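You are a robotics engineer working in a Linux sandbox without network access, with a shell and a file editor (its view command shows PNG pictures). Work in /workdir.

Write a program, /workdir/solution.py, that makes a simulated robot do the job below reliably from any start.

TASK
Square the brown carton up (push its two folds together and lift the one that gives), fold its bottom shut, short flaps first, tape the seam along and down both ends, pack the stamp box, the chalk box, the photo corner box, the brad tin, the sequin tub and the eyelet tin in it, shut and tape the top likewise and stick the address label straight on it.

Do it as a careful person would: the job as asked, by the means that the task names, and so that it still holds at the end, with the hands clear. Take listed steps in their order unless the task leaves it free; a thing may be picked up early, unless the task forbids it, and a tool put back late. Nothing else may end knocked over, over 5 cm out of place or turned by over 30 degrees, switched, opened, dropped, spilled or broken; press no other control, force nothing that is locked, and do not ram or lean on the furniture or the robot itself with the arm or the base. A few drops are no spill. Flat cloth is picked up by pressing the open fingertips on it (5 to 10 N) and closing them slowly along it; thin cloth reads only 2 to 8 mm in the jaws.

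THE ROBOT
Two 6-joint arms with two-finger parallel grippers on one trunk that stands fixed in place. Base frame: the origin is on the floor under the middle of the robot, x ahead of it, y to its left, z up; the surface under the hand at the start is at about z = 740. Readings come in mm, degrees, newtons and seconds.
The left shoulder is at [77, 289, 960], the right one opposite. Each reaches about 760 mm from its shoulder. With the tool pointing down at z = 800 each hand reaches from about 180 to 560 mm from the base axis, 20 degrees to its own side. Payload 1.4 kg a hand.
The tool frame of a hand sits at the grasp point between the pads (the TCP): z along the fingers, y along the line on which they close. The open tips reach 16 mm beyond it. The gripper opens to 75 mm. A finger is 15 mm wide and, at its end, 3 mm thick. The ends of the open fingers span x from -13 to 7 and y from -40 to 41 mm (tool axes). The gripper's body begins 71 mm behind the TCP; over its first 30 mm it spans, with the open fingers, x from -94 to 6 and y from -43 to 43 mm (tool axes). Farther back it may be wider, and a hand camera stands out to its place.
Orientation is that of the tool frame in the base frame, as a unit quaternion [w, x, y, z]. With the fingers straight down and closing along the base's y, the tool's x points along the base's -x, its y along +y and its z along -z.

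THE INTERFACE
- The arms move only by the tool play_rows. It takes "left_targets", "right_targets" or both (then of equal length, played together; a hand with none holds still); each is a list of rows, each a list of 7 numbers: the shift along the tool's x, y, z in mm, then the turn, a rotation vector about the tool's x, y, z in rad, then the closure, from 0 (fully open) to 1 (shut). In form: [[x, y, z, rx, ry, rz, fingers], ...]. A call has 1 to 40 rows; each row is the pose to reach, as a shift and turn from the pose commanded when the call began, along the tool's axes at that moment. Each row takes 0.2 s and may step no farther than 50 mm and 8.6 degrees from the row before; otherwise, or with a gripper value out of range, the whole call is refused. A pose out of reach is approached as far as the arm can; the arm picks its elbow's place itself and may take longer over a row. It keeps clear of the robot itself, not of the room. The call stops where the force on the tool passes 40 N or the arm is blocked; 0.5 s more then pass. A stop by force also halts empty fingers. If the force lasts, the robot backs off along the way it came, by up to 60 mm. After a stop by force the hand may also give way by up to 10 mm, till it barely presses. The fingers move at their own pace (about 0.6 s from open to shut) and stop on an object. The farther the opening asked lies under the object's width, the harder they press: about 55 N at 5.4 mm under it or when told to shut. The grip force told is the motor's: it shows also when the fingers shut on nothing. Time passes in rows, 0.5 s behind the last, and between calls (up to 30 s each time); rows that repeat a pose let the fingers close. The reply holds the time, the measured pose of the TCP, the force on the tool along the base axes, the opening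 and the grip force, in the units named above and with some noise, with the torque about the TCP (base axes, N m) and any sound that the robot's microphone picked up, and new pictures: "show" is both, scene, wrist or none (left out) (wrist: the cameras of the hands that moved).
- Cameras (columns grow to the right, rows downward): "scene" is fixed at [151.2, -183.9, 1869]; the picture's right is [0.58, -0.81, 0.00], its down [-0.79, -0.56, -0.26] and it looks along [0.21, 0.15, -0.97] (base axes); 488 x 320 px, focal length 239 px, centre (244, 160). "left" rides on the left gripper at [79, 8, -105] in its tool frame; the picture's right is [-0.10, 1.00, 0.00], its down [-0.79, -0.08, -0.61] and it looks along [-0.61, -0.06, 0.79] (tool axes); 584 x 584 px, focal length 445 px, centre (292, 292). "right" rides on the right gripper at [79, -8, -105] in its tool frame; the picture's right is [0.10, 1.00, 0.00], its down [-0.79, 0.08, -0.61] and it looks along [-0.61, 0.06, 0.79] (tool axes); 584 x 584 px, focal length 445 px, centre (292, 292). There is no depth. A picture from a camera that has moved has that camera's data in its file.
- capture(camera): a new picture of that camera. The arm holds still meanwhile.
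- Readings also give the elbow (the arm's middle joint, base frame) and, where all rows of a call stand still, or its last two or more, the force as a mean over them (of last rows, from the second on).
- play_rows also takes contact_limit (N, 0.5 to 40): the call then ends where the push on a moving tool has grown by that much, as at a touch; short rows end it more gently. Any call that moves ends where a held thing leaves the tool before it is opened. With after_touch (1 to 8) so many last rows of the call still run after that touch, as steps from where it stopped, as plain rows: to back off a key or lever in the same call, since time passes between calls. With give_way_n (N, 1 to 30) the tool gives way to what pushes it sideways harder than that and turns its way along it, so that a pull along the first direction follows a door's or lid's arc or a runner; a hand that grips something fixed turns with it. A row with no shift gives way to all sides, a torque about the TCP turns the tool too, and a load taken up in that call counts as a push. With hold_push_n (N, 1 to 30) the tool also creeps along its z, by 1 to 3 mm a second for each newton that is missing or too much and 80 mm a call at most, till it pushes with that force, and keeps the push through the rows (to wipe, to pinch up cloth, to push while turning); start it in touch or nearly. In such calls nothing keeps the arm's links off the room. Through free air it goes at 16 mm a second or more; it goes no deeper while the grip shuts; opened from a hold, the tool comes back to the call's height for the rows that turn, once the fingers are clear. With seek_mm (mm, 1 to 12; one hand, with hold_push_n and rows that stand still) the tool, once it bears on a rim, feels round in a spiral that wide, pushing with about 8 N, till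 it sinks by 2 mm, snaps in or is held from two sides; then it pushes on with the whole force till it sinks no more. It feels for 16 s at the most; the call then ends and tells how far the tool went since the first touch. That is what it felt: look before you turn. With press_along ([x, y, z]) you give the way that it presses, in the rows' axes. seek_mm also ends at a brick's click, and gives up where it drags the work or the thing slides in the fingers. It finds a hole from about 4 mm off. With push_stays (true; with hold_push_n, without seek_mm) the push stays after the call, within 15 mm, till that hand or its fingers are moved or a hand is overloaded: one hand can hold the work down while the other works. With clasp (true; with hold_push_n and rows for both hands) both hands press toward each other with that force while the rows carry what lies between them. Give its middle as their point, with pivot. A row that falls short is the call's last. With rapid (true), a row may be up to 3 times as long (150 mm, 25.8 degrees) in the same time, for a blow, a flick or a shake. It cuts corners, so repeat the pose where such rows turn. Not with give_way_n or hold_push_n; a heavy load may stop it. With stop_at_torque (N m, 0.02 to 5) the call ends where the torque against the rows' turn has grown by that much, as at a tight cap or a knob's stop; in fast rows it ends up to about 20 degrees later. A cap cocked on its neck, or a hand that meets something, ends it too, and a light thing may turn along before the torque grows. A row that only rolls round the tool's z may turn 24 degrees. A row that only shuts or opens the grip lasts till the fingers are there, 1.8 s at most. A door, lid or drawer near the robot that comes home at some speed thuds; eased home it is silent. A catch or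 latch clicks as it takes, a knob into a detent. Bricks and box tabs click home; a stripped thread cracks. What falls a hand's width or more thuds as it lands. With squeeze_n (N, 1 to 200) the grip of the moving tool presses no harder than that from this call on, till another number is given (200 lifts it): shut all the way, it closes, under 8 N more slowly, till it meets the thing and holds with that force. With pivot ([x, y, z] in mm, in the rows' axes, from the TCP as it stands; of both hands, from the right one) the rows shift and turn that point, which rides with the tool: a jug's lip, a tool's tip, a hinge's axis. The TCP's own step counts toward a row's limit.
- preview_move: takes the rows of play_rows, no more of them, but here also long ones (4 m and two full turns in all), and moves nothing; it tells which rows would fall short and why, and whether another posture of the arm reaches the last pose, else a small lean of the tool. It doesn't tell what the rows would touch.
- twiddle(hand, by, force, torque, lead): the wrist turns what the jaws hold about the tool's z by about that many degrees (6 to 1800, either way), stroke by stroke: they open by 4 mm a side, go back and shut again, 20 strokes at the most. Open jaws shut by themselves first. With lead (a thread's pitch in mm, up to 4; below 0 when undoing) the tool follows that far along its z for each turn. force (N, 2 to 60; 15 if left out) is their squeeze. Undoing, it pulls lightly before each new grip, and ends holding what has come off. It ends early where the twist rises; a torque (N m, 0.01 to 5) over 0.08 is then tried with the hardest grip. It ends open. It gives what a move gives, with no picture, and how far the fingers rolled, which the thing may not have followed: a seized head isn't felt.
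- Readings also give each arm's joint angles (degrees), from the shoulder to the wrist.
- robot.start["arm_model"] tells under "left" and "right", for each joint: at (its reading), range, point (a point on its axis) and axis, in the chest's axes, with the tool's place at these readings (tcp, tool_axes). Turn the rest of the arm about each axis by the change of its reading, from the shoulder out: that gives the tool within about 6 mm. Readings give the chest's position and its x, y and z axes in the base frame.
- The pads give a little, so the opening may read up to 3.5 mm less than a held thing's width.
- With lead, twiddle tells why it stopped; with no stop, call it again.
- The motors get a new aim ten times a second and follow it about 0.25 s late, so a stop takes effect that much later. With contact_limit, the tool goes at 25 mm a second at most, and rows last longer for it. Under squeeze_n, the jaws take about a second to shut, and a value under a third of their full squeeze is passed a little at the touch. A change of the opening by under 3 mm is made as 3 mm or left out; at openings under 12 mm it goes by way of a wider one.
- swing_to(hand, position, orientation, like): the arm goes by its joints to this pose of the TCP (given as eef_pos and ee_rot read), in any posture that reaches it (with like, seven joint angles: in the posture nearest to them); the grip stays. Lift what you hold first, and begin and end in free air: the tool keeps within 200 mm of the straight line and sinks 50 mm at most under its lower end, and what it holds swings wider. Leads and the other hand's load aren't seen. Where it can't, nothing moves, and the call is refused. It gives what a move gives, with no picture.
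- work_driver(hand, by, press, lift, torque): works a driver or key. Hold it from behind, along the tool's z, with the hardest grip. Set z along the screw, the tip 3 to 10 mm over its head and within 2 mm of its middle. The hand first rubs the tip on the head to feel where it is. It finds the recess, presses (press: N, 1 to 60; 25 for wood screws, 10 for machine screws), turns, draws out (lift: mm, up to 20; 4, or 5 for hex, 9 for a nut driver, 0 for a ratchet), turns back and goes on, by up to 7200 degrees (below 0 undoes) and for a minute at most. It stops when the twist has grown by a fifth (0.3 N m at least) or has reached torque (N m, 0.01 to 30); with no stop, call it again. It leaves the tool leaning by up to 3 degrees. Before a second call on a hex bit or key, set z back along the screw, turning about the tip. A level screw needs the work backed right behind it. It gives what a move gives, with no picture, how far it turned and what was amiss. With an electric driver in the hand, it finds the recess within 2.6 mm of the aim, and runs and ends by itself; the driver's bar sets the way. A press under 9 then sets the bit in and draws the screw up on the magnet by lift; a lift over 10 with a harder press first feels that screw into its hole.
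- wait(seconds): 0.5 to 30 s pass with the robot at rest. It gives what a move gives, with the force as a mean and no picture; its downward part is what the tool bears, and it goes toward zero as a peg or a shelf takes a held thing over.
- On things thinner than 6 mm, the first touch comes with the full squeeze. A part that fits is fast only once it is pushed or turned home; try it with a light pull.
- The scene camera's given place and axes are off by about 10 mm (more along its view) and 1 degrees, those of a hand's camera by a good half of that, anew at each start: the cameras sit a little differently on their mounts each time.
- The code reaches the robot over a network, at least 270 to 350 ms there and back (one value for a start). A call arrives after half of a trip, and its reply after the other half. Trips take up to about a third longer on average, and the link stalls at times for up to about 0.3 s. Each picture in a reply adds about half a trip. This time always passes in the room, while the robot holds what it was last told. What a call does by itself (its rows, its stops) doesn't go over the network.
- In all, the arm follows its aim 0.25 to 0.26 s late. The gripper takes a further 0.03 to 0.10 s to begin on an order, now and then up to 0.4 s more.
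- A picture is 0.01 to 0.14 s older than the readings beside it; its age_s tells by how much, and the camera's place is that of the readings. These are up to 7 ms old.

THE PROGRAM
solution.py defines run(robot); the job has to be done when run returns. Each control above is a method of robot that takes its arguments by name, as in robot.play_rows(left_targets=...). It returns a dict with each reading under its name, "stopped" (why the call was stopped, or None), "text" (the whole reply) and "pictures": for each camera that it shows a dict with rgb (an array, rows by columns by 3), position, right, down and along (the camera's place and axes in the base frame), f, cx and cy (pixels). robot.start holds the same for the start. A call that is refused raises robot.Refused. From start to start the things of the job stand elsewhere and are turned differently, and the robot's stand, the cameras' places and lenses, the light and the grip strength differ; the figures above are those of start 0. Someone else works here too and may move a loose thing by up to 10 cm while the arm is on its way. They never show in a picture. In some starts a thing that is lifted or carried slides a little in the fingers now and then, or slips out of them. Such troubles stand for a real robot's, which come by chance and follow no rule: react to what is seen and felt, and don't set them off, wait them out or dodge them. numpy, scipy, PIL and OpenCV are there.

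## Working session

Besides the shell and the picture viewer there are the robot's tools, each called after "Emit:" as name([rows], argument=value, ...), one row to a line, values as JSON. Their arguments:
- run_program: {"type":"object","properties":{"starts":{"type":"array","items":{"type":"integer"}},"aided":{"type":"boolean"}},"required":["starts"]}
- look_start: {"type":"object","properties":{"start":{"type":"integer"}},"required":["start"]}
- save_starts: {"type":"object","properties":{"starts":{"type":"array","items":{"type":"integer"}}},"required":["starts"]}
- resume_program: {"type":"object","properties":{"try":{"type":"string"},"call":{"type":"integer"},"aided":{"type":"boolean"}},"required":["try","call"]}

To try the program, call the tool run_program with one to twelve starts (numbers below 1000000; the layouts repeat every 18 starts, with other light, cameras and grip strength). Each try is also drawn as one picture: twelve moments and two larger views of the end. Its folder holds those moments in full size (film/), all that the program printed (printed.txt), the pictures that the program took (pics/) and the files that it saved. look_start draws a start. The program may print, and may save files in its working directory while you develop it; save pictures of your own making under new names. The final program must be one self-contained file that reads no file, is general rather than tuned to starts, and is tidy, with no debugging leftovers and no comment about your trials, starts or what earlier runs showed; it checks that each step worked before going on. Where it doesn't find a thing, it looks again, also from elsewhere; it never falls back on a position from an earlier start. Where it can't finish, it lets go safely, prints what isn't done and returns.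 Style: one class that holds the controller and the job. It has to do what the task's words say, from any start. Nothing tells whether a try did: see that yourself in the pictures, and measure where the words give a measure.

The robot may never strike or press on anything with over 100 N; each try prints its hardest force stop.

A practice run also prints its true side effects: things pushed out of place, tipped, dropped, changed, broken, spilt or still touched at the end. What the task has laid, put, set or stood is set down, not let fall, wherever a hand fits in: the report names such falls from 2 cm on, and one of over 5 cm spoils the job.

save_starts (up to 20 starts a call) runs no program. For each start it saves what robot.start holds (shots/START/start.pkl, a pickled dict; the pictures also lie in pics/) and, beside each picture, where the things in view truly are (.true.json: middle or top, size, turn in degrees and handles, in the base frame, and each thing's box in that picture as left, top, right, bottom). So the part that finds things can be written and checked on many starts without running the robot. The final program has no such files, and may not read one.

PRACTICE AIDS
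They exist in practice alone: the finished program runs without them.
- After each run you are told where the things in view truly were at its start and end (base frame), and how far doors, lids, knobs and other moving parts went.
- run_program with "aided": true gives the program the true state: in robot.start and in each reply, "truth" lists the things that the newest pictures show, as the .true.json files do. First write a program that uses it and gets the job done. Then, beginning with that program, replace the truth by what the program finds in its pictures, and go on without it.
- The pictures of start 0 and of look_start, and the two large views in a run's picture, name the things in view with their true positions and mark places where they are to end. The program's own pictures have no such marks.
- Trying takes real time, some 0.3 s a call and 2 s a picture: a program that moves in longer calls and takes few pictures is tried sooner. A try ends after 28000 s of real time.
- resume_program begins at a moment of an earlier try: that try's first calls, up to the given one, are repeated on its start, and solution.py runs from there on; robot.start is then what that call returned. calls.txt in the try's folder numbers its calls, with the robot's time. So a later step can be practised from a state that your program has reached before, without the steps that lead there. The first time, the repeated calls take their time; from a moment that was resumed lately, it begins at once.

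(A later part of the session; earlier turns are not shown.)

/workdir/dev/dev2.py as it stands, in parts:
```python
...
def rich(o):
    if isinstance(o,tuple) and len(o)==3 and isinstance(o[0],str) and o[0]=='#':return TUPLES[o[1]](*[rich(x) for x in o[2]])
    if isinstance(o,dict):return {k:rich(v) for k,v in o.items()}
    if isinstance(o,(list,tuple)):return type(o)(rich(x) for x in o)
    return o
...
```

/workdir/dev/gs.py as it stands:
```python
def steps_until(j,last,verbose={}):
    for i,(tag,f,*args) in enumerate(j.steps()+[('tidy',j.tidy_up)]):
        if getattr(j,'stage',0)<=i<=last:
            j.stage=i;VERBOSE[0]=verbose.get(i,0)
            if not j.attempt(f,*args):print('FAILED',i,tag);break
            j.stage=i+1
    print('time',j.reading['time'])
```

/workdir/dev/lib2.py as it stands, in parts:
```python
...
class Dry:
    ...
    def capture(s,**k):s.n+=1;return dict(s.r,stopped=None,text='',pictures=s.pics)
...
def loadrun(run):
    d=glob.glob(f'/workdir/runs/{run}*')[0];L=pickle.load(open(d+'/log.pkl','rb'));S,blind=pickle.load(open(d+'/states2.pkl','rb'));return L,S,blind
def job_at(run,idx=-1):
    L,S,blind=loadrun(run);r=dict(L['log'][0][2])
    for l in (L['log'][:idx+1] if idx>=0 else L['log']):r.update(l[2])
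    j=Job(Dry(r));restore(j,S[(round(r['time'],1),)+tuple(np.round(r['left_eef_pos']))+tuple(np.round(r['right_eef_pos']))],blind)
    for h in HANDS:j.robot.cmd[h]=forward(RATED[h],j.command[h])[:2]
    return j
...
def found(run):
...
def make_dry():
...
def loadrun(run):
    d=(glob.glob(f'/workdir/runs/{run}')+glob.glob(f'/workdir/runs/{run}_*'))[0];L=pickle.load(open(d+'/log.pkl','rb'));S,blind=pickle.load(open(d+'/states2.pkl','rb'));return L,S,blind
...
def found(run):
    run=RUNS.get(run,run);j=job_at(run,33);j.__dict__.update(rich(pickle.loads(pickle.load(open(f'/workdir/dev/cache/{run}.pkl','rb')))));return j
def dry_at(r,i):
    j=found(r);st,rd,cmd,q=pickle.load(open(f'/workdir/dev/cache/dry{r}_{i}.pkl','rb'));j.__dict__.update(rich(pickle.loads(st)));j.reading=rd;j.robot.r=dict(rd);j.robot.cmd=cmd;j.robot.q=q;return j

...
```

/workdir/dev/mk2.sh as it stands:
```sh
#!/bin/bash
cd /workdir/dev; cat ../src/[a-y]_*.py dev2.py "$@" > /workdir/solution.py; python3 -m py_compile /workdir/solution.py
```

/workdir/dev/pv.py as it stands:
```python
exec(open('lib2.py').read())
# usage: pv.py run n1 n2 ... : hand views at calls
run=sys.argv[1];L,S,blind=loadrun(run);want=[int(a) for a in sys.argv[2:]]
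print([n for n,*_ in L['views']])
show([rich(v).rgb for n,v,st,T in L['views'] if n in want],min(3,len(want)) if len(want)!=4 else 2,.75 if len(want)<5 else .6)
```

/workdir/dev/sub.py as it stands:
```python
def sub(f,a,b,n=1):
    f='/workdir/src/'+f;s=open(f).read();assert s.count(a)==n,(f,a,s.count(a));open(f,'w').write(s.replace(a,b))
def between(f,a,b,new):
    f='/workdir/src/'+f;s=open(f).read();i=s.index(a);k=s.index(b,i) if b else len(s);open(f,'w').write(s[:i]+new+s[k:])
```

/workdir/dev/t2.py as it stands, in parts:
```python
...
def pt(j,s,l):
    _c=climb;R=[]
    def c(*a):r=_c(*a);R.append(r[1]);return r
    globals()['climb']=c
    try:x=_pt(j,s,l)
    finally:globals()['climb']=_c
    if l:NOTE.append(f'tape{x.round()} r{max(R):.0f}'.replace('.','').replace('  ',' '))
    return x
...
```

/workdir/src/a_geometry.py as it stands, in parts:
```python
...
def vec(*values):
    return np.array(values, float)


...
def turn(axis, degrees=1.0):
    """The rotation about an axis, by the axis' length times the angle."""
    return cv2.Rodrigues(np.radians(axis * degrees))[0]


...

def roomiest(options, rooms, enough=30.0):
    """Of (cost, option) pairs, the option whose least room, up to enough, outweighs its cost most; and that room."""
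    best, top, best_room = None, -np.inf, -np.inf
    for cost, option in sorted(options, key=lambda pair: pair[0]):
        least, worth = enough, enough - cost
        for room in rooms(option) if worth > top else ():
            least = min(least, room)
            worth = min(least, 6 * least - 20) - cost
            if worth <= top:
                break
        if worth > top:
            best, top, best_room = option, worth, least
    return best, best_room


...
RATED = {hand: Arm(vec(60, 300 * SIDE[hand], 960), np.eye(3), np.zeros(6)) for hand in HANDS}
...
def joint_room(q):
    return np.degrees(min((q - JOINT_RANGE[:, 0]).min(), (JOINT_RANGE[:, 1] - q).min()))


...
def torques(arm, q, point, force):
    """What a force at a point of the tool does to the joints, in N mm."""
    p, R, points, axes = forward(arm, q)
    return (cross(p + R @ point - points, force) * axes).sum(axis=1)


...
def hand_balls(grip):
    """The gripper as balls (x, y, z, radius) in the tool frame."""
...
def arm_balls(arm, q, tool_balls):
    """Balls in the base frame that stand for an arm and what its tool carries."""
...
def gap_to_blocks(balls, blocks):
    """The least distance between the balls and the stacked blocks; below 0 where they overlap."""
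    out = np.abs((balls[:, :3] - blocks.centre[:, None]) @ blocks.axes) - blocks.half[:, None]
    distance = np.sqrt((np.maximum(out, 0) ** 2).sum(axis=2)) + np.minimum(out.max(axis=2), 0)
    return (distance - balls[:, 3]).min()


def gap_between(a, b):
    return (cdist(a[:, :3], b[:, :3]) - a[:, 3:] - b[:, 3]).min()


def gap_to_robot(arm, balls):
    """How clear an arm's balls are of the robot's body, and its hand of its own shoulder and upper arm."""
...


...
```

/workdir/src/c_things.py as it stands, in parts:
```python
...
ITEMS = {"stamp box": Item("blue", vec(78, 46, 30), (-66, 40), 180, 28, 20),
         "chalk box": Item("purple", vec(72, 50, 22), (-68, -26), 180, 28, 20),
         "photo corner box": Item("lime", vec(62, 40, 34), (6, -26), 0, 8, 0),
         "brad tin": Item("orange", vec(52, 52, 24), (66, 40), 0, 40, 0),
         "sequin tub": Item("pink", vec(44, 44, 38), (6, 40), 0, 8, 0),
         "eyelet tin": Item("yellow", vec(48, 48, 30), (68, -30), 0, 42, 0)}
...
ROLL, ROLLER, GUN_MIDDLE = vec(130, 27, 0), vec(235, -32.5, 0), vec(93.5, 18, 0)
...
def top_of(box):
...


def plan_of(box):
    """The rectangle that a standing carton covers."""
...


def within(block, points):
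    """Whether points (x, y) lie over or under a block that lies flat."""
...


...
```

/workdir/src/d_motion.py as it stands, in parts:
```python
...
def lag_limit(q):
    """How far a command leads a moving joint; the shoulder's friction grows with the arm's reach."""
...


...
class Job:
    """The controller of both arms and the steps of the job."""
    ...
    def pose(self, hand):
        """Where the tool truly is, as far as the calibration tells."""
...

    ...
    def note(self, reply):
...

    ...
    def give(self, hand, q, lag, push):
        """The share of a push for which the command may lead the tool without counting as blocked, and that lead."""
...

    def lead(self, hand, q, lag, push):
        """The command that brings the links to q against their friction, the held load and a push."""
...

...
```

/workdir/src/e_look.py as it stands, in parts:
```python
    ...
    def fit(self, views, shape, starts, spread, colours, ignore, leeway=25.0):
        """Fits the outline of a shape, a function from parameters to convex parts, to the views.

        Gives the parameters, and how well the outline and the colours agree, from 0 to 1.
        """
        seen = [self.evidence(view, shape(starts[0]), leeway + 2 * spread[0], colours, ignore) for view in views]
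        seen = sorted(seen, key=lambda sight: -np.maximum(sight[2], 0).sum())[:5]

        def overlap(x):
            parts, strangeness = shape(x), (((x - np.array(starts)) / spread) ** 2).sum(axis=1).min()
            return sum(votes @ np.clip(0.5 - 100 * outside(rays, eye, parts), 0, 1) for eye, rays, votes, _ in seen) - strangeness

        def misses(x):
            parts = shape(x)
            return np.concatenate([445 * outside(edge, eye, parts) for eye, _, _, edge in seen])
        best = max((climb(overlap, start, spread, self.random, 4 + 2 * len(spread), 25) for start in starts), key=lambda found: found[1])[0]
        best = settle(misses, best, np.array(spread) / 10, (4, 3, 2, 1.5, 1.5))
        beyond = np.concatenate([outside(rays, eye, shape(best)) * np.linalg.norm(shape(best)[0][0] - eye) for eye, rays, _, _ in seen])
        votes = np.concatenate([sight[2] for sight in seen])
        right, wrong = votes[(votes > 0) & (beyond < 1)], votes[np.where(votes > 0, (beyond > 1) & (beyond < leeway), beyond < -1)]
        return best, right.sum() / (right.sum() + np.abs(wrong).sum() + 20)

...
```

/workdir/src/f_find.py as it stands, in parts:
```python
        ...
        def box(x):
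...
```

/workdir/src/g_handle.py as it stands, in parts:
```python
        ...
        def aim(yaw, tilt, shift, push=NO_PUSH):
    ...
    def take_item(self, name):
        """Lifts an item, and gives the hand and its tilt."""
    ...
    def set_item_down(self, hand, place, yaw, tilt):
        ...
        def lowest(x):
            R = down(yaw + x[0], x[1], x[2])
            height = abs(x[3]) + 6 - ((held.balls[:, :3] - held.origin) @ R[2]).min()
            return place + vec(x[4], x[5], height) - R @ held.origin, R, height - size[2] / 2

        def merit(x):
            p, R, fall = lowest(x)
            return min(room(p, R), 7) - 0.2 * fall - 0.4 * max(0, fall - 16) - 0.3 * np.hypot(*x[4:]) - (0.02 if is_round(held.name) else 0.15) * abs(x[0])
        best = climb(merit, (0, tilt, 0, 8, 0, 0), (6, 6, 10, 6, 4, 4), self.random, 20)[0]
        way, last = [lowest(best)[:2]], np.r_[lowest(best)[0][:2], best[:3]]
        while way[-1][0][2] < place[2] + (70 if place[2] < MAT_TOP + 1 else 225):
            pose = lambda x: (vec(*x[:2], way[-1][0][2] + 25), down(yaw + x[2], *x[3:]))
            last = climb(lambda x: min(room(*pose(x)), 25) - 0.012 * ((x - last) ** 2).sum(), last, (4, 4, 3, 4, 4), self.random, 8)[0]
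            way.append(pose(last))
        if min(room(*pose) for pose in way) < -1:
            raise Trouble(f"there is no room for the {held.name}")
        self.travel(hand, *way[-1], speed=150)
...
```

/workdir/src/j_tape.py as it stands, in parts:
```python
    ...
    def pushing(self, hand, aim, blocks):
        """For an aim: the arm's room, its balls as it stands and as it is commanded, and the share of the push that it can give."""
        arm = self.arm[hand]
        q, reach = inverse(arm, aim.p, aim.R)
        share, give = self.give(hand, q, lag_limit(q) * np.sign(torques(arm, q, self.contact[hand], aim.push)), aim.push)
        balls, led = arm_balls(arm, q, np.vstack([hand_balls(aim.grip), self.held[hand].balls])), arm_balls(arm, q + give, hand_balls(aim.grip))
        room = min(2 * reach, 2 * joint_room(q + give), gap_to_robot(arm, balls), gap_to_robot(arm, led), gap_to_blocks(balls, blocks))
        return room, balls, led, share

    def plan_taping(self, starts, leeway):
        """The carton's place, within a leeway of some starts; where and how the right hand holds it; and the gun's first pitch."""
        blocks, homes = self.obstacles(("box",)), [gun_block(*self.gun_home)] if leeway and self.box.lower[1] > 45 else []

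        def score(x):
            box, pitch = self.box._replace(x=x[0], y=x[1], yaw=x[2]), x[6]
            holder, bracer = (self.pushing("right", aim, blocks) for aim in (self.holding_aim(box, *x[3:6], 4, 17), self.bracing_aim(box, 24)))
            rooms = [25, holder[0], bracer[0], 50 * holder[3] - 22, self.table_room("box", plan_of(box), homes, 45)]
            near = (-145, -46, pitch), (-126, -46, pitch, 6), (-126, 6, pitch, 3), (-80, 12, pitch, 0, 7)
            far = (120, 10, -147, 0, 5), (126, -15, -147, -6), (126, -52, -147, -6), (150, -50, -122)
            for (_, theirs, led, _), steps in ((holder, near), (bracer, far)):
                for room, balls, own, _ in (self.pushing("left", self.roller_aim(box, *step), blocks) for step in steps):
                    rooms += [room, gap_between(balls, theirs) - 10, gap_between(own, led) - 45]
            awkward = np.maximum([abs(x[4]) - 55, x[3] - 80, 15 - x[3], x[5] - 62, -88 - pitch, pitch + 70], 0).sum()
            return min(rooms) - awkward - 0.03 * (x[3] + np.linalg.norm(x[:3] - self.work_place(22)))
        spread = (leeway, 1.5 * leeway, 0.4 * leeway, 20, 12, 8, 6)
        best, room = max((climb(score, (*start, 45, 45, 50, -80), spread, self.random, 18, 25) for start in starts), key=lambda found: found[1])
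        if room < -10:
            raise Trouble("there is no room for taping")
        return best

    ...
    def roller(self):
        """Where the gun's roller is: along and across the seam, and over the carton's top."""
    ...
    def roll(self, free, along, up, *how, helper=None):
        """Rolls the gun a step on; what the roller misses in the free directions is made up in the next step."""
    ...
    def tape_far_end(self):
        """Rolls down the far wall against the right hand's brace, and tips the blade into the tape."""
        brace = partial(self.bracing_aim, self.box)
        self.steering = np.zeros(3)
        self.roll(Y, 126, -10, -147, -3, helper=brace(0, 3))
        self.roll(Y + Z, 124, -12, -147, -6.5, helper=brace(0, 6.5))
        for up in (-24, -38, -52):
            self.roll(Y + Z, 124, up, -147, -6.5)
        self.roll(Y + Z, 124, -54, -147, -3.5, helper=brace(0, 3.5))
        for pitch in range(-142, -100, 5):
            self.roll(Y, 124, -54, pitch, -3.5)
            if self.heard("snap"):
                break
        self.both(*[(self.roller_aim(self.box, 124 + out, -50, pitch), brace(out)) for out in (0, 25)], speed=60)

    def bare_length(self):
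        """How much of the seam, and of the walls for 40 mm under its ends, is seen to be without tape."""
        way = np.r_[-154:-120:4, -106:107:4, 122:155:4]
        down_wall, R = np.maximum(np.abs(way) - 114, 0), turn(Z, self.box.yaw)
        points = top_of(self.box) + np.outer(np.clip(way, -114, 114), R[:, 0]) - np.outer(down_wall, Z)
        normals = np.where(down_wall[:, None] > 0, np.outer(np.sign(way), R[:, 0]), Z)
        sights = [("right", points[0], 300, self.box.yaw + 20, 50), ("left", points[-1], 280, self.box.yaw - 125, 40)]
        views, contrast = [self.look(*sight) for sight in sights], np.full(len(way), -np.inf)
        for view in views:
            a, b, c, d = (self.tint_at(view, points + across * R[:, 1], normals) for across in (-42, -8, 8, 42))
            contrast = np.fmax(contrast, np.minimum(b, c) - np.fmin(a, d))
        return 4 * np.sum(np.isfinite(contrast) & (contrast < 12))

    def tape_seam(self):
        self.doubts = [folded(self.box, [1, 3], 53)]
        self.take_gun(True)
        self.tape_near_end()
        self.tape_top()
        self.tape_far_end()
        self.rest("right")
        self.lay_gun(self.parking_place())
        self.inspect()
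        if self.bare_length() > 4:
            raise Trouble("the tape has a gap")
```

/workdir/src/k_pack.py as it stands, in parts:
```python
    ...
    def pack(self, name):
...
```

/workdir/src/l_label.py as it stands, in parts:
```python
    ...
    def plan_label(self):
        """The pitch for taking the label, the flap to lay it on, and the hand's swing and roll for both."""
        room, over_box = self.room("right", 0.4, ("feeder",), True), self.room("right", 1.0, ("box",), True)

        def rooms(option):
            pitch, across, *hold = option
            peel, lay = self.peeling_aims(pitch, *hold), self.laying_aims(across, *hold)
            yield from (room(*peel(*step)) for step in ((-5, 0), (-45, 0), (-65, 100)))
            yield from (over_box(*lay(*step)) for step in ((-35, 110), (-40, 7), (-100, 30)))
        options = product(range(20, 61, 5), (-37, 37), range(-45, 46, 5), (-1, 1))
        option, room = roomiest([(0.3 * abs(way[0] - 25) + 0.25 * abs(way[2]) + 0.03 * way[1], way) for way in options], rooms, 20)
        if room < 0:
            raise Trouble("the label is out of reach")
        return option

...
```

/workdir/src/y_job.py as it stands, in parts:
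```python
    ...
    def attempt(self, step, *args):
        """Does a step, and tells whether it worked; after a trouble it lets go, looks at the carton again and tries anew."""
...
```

```bash
cd /workdir/dev; python3 pv.py 113 59 61 78; cat /tmp/o1.txt | cut -c1-420
```

```text
[3, 5, 56, 57, 59, 61, 64, 67, 69, 85, 105]
0 set_a:st set_a:ch set_a:ph tape[388 17 24 33 55 50 -78] r14 set_a:se tape[426 79 41 47 55 53 -71] r4 <24 tape_seam {robot: 7, cmd: -7}> label(35, -37, -35, 1) 1575s cpu73
1 <1 park_gun {robot: 2}> tape[374 65 28 27 55 42 -79] r14 <10 fold_short_f {cmd: 0}> <11 fold_long_fl {cmd: -4}> <12 tape_seam {cmd: 5}> shift:st tape[404 13 44 44 55 54 -78] r4 <22 fold_short_f {cmd: 1}> <23 fold_long_fl {cmd: -8}> <24 tape_seam {robot: 7, leafl: 8, cmd: -25}> label(35, -37, 0, 1) 1487s cpu66
3 set_a:ch shift:ch tape[396 13 24 46 55 43 -77] r14 <10 fold_short_f {cmd: 5}> <11 fold_long_fl {cmd: 5}> tape[414 23 41 44 55 51 -76] r5 <22 fold_short_f {cmd: 5}> <23 fold_long_fl {cmd: 3}> <24 tape_seam {robot: 7, leafl: 8, cmd: -17}> label(30, -37, 0, 1) 1504s cpu67
9 set_a:ph tape[395 16 24 51 55 42 -78] r16 <10 fold_short_f {cmd: -12}> <11 fold_long_fl {cmd: -7}> <12 tape_seam {cmd: 1}> <16 pack {stamp: 3}> <17 pack {chalk: 4}> tape[419 41 43 33 55 51 -74] r7 <22 fold_short_f {cmd: -3}> <23 fold_long_fl {cmd: -11}> <24 tape_seam {cmd: -26}> label(25, -37, 0, -1) <25 stick_label {cmd: 4}> 1497s cpu66
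11 tape[396  7 23 36 55 45 -78] r16 <10 fold_short_f {cmd: 3}> <11 fold_long_fl {cmd: -3}> <12 tape_seam {cmd: 4}> set_a:st <15 pack {robot: 5}> <16 pack {stamp: 3}> tape[424 12 38 47 55 52 -76] r10 <22 fold_short_f {cmd: 3}> <23 fold_long_fl {cmd: -2}> <24 tape_seam {cmd: -19}> label(30, -37, 0, 1) <25 stick_label {cmd: 7}> 1494s cpu72
```

```bash
cd /workdir/dev; python3 pv.py 113 59 61 85 >/dev/null; echo ok
```

```text
ok
```

View /workdir/v/a.png

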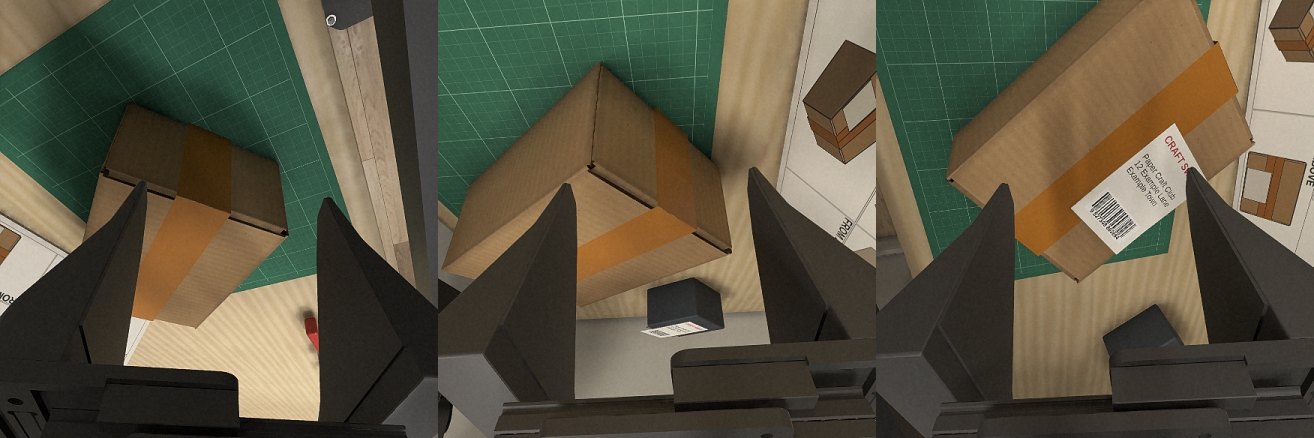

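```bash
cd /workdir/dev; cat > /tmp/ed.py <<'E'
exec(open('sub.py').read())
sub('j_tape.py','for up in (-24, -38, -52):','for up in (-23, -34, -44):')
sub('j_tape.py','self.roll(Y + Z, 124, -54, -147, -3.5','self.roll(Y + Z, 124, -45, -147, -3.5')
sub('j_tape.py','self.roll(Y, 124, -54, pitch, -3.5)','self.roll(Y + Z, 124, -45, pitch, -3.5)')
sub('j_tape.py','124 + out, -50, pitch','124 + out, -45, pitch')
sub('j_tape.py','(126, -52, -147, -6), (150, -50, -122)','(126, -46, -147, -6), (150, -46, -122)')
sub('j_tape.py','for 40 mm under','for 36 mm under')
sub('j_tape.py','np.r_[-154:-120:4, -106:107:4, 122:155:4]','np.r_[-150:-122:4, -104:105:4, 126:151:4]')
sub('l_label.py','(-37, 37)','(-35, 35)',2)
E
python3 /tmp/ed.py; cat > u6.py <<'E'
exec(open('lib2.py').read())
L,S,blind=loadrun('113');V={n:rich(v) for n,v,st,T in L['views']}
j=job_at('113',61);it=iter([V[59],V[61]]);j.look=lambda *a:next(it)
_f=np.fmax
def fm(a,b):r=_f(a,b);print(b.round());return r
np.fmax=fm;print(j.bare_length());np.fmax=_f
j=dry_at(9,24);make_dry();TRACE.append(1);print(j.robot.n);j.tape_seam();TRACE.clear()
j=dry_at(13,18);hand,tilt=j.take_item('brad tin')
_c=climb;R=[]
def climb(*a):
    r=_c(*a);R.append(r);return r
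for k in range(4):
    R.clear();j.random=np.random.default_rng(k);j2=copy(j);j2.travel=lambda *a,**k:1/0
    try:j2.pack('brad tin')
    except (Trouble,ZeroDivisionError) as t:print(t,R[0])
print(j.held[hand].origin,j.held[hand].axes)
E
OMP_NUM_THREADS=1 python3 u6.py
```

```text
[68. 72. 67. 71. 63. 67. 58. 36. 37. 39. 36. 37. 36. 37. 37. 39. 39. 37. 39. 38. 38. 38. 39. 39. 36. 36. 37. 35. 36. 36. 35. 35. 34. 33. 32. 32. 31. 30. 30. 30. 30. 29.
 28. 27. 27. 29. 29. 28. 31. 29. 29. 30. nan nan nan nan nan nan nan nan nan nan nan nan nan nan nan]
[nan nan nan nan nan nan nan nan nan nan nan nan nan nan nan nan nan nan nan nan nan nan nan nan nan nan nan nan nan nan nan nan nan nan 39. 39. 41. 42. 44. 42. 45. 41.
 44. 42. 43. 43. 46. 43. 44. 44. 46. 45. 43. 45. 45. 43. 47. 46. 46. 45. 11. 15. 17. 18. 23. 25. 26.]
4
0
   n 12 2 58 38 ('l', array([ 270., -110., 1003.]))
   n 12 3 54 33 ('l', array([ 270., -109., 1008.]))
   n 12 4 54 33 ('l', array([ 270., -109., 1008.]))
   n 12 5 54 33 ('l', array([ 270., -109., 1008.]))
   n 13 1 49 30 ('l', array([ 270., -109., 1015.]))
   n 13 2 44 26 ('l', array([ 270., -109., 1022.]))
   n 13 3 44 26 ('l', array([ 270., -109., 1022.]))
   n 13 4 44 26 ('l', array([ 270., -109., 1022.]))
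   n 14 1 40 21 ('l', array([ 270., -109., 1028.]))
   n 14 2 37 17 ('l', array([ 270., -109., 1034.]))
   n 14 3 37 17 ('l', array([ 270., -109., 1034.]))
   n 14 4 37 17 ('l', array([ 270., -109., 1034.]))
   n 15 1 33 14 ('l', array([ 271., -109., 1039.]))
   n 15 2 30 13 ('l', array([ 271., -108., 1044.]))
   n 15 3 30 13 ('l', array([ 271., -108., 1044.]))
   n 15 4 30 13 ('l', array([ 271., -108., 1044.]))
   n 16 1 27 11 ('l', array([ 271., -108., 1050.]))
   n 16 2 27 11 ('l', array([ 271., -108., 1050.]))
   n 16 3 27 11 ('l', array([ 271., -108., 1050.]))
   n 17 1 25 8 ('l', array([ 271., -108., 1056.]))
   n 17 2 25 8 ('l', array([ 271., -108., 1056.]))
   n 17 3 25 8 ('l', array([ 271., -108., 1056.]))
   n 18 1 22 4 ('l', array([ 271., -108., 1062.]))
   n 18 2 22 4 ('l', array([ 271., -108., 1062.]))
   n 18 3 22 4 ('l', array([ 271., -108., 1062.]))
   n 19 1 22 16 ('l', array([ 275., -104., 1059.])) ('r', array([448.,  54., 861.]))
   n 19 2 21 26 ('l', array([ 279., -101., 1055.])) ('r', array([448.,  54., 861.]))
division by zero (array([-6.8, 44.2, 26.7, -7.1, -0.5, -0.1]), np.float64(3.974843737614481))
there is no room for the brad tin (array([ 5.8, 33.3, 14.8,  0. , -0. , -0. ]), np.float64(-5.999294116667405))
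division by zero (array([-10.3,  41.7,  27.3,   7. ,  -0.2,  -0.4]), np.float64(3.933932324124456))
division by zero (array([-7.9, 43.8, 27.5,  7. , -0.3, -0.2]), np.float64(3.967530619788058))
[ 4.9 -0.   8. ] [[-0.8 -0.  -0.6]
 [-0.   1.  -0. ]
 [ 0.6 -0.  -0.8]]
```

```bash
cd /workdir/dev; cat > /tmp/ed.py <<'E'
exec(open('sub.py').read())
sub('j_tape.py','contrast < 12','contrast < 8')
sub('j_tape.py','self.bare_length() > 4','self.bare_length() > 8')
sub('j_tape.py','''        share, give = self.give(hand, q, lag_limit(q) * np.sign(torques(arm, q, self.contact[hand], aim.push)), aim.push)
        balls, led = arm_balls(arm, q, np.vstack([hand_balls(aim.grip), self.held[hand].balls])), arm_balls(arm, q + give, hand_balls(aim.grip))
        room = min(2 * reach, 2 * joint_room(q + give), gap_to_robot(arm, balls), gap_to_robot(arm, led), gap_to_blocks(balls, blocks))
        return room, balls, led, share
''','''        lag = lag_limit(q) * np.sign(torques(arm, q, self.contact[hand], aim.push))
        command = self.lead(hand, q, lag, aim.push)
        balls = arm_balls(arm, q, np.vstack([hand_balls(aim.grip), self.held[hand].balls]))
        led = arm_balls(RATED[hand], command, hand_balls(aim.grip))
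        room = min(2 * reach, 2 * joint_room(command), gap_to_robot(arm, balls), gap_to_robot(RATED[hand], led), gap_to_blocks(balls, blocks))
        return room, balls, led, self.give(hand, q, lag, aim.push)[0]
''')
sub('j_tape.py','(-126, 6, pitch, 3), (-80','(-121, 12, pitch, 2.5, -1), (-80')
sub('j_tape.py','gap_between(own, led) - 45','gap_between(own, led) - 20')
sub('g_handle.py','''        best = climb(merit, (0, tilt, 0, 8, 0, 0), (6, 6, 10, 6, 4, 4), self.random, 20)[0]''','''        best = best_climb(merit, [(0, tilt, side, 8, 0, 0) for side in (0, -22, 22)], (6, 6, 8, 5, 4, 4), self.random, 18)[0]''')
sub('a_geometry.py','''def roomiest(''','''def best_climb(score, starts, *how):
    return max((climb(score, start, *how) for start in starts), key=lambda found: found[1])


def roomiest(''')
sub('j_tape.py','''max((climb(score, (*start, 45, 45, 50, -80), spread, self.random, 18, 25) for start in starts), key=lambda found: found[1])''','''best_climb(score, [(*start, 45, 45, 50, -80) for start in starts], spread, self.random, 18, 25)''')
sub('e_look.py','''max((climb(overlap, start, spread, self.random, 4 + 2 * len(spread), 25) for start in starts), key=lambda found: found[1])[0]''','''best_climb(overlap, starts, spread, self.random, 4 + 2 * len(spread), 25)[0]''')
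E
python3 /tmp/ed.py; sed -i "s/    if l:NOTE.append(f'tape/    if 1:NOTE.append(f'tape/" t2.py; export OMP_NUM_THREADS=1; (python3 t2.py 22 24 0 1 3 > /tmp/o1.txt 2>&1 &); python3 t2.py 22 24 9 11; python3 t2.py 18 20 13; cat /tmp/o1.txt
```

```text
9 tape[404 58 39 51 55 62 -83] r9 <22 fold_short_f {cmd: -3}> <23 fold_long_fl {cmd: -10}> tape[404 58 39 50 55 62 -84] r10 <24 tape_seam {cmd: -8}> 1371s cpu26
11 tape[412 31 35 26 55 61 -85] r14 <22 fold_short_f {cmd: 3}> <23 fold_long_fl {cmd: -5}> tape[412 31 35 23 55 60 -85] r14 <24 tape_seam {cmd: 3}> 1363s cpu27
13 1003s cpu6
0 tape[394 10 41 24 55 60 -88] r14 tape[394 10 41 21 55 60 -88] r14 <24 tape_seam {cmd: -5}> 1451s cpu27
1 tape[396 51 40 34 55 62 -87] r11 <22 fold_short_f {cmd: 1}> <23 fold_long_fl {cmd: -8}> tape[396 51 40 34 55 61 -87] r11 <24 tape_seam {cmd: 1}> 1361s cpu28
```

```bash
cd /workdir/dev; cat > g7.py <<'E'
import builtins
def print(*a,**k):
    s=' '.join(str(x) for x in a)
    with open('dev.txt','a') as f:f.write(s+'\n')
    if s.startswith(('In ','FAILED','Not done','While','The ','Traceback','time')) or 'Error' in s:builtins.print(s[:230] if 'Error' not in s else s)
def gun_err(j,tag):
    if 'truth' not in j.reading:return
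    j.note(j.robot.capture(camera='scene'));t=j.robot.T.get('red tape gun')
    if t and t['n']==j.robot.n and 'handles' in t:
        p,R=j.pose('left');h=j.held['left'];G=R@h.axes;o=p+R@h.origin
        print('  gun',tag,'handle',(t['handles'][0]-o)@G,'middle',(t['centre']-o)@G-GUN_MIDDLE,'tilt',t['tilt'])
_roll=Job.roll
def roll(j,*a,**k):
    _roll(j,*a,**k);print('   ',j.robot.n,a[1:3],j.roller().round(),j.steering.round(),np.round(j.reading['left_wrist_force']@turn(Z,j.box.yaw)))
    if a[1:3] in((-130,-46),(80,12)):gun_err(j,a[1])
Job.roll=roll
_bl=Job.bare_length
def bl(j):b=_bl(j);print('  bare',b);return b
Job.bare_length=bl
_cf=Job.crack_folds
def cf(j,d):print('  crack',d);return _cf(j,d)
Job.crack_folds=cf
_li=Job.look_inside
def li(j):_li(j);print('  inside',[n for n in ITEMS if n in j.blocks and within(plan_of(j.box),j.blocks[n].centre[:2])])
Job.look_inside=li
_fl=Job.find_laid_label
def fl(j):p=_fl(j);print('  label',p if p is None else np.r_[(vec(*p[:2],0)-top_of(j.box))@turn(Z,j.box.yaw)[:,:2],p[2]-j.box.yaw]);return p
Job.find_laid_label=fl
def experiment(j):
    steps_until(j,26)
    if j.stage<26:j.attempt(j.tidy_up)
E
./mk2.sh gs.py g7.py
```

```text
(no output)
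```

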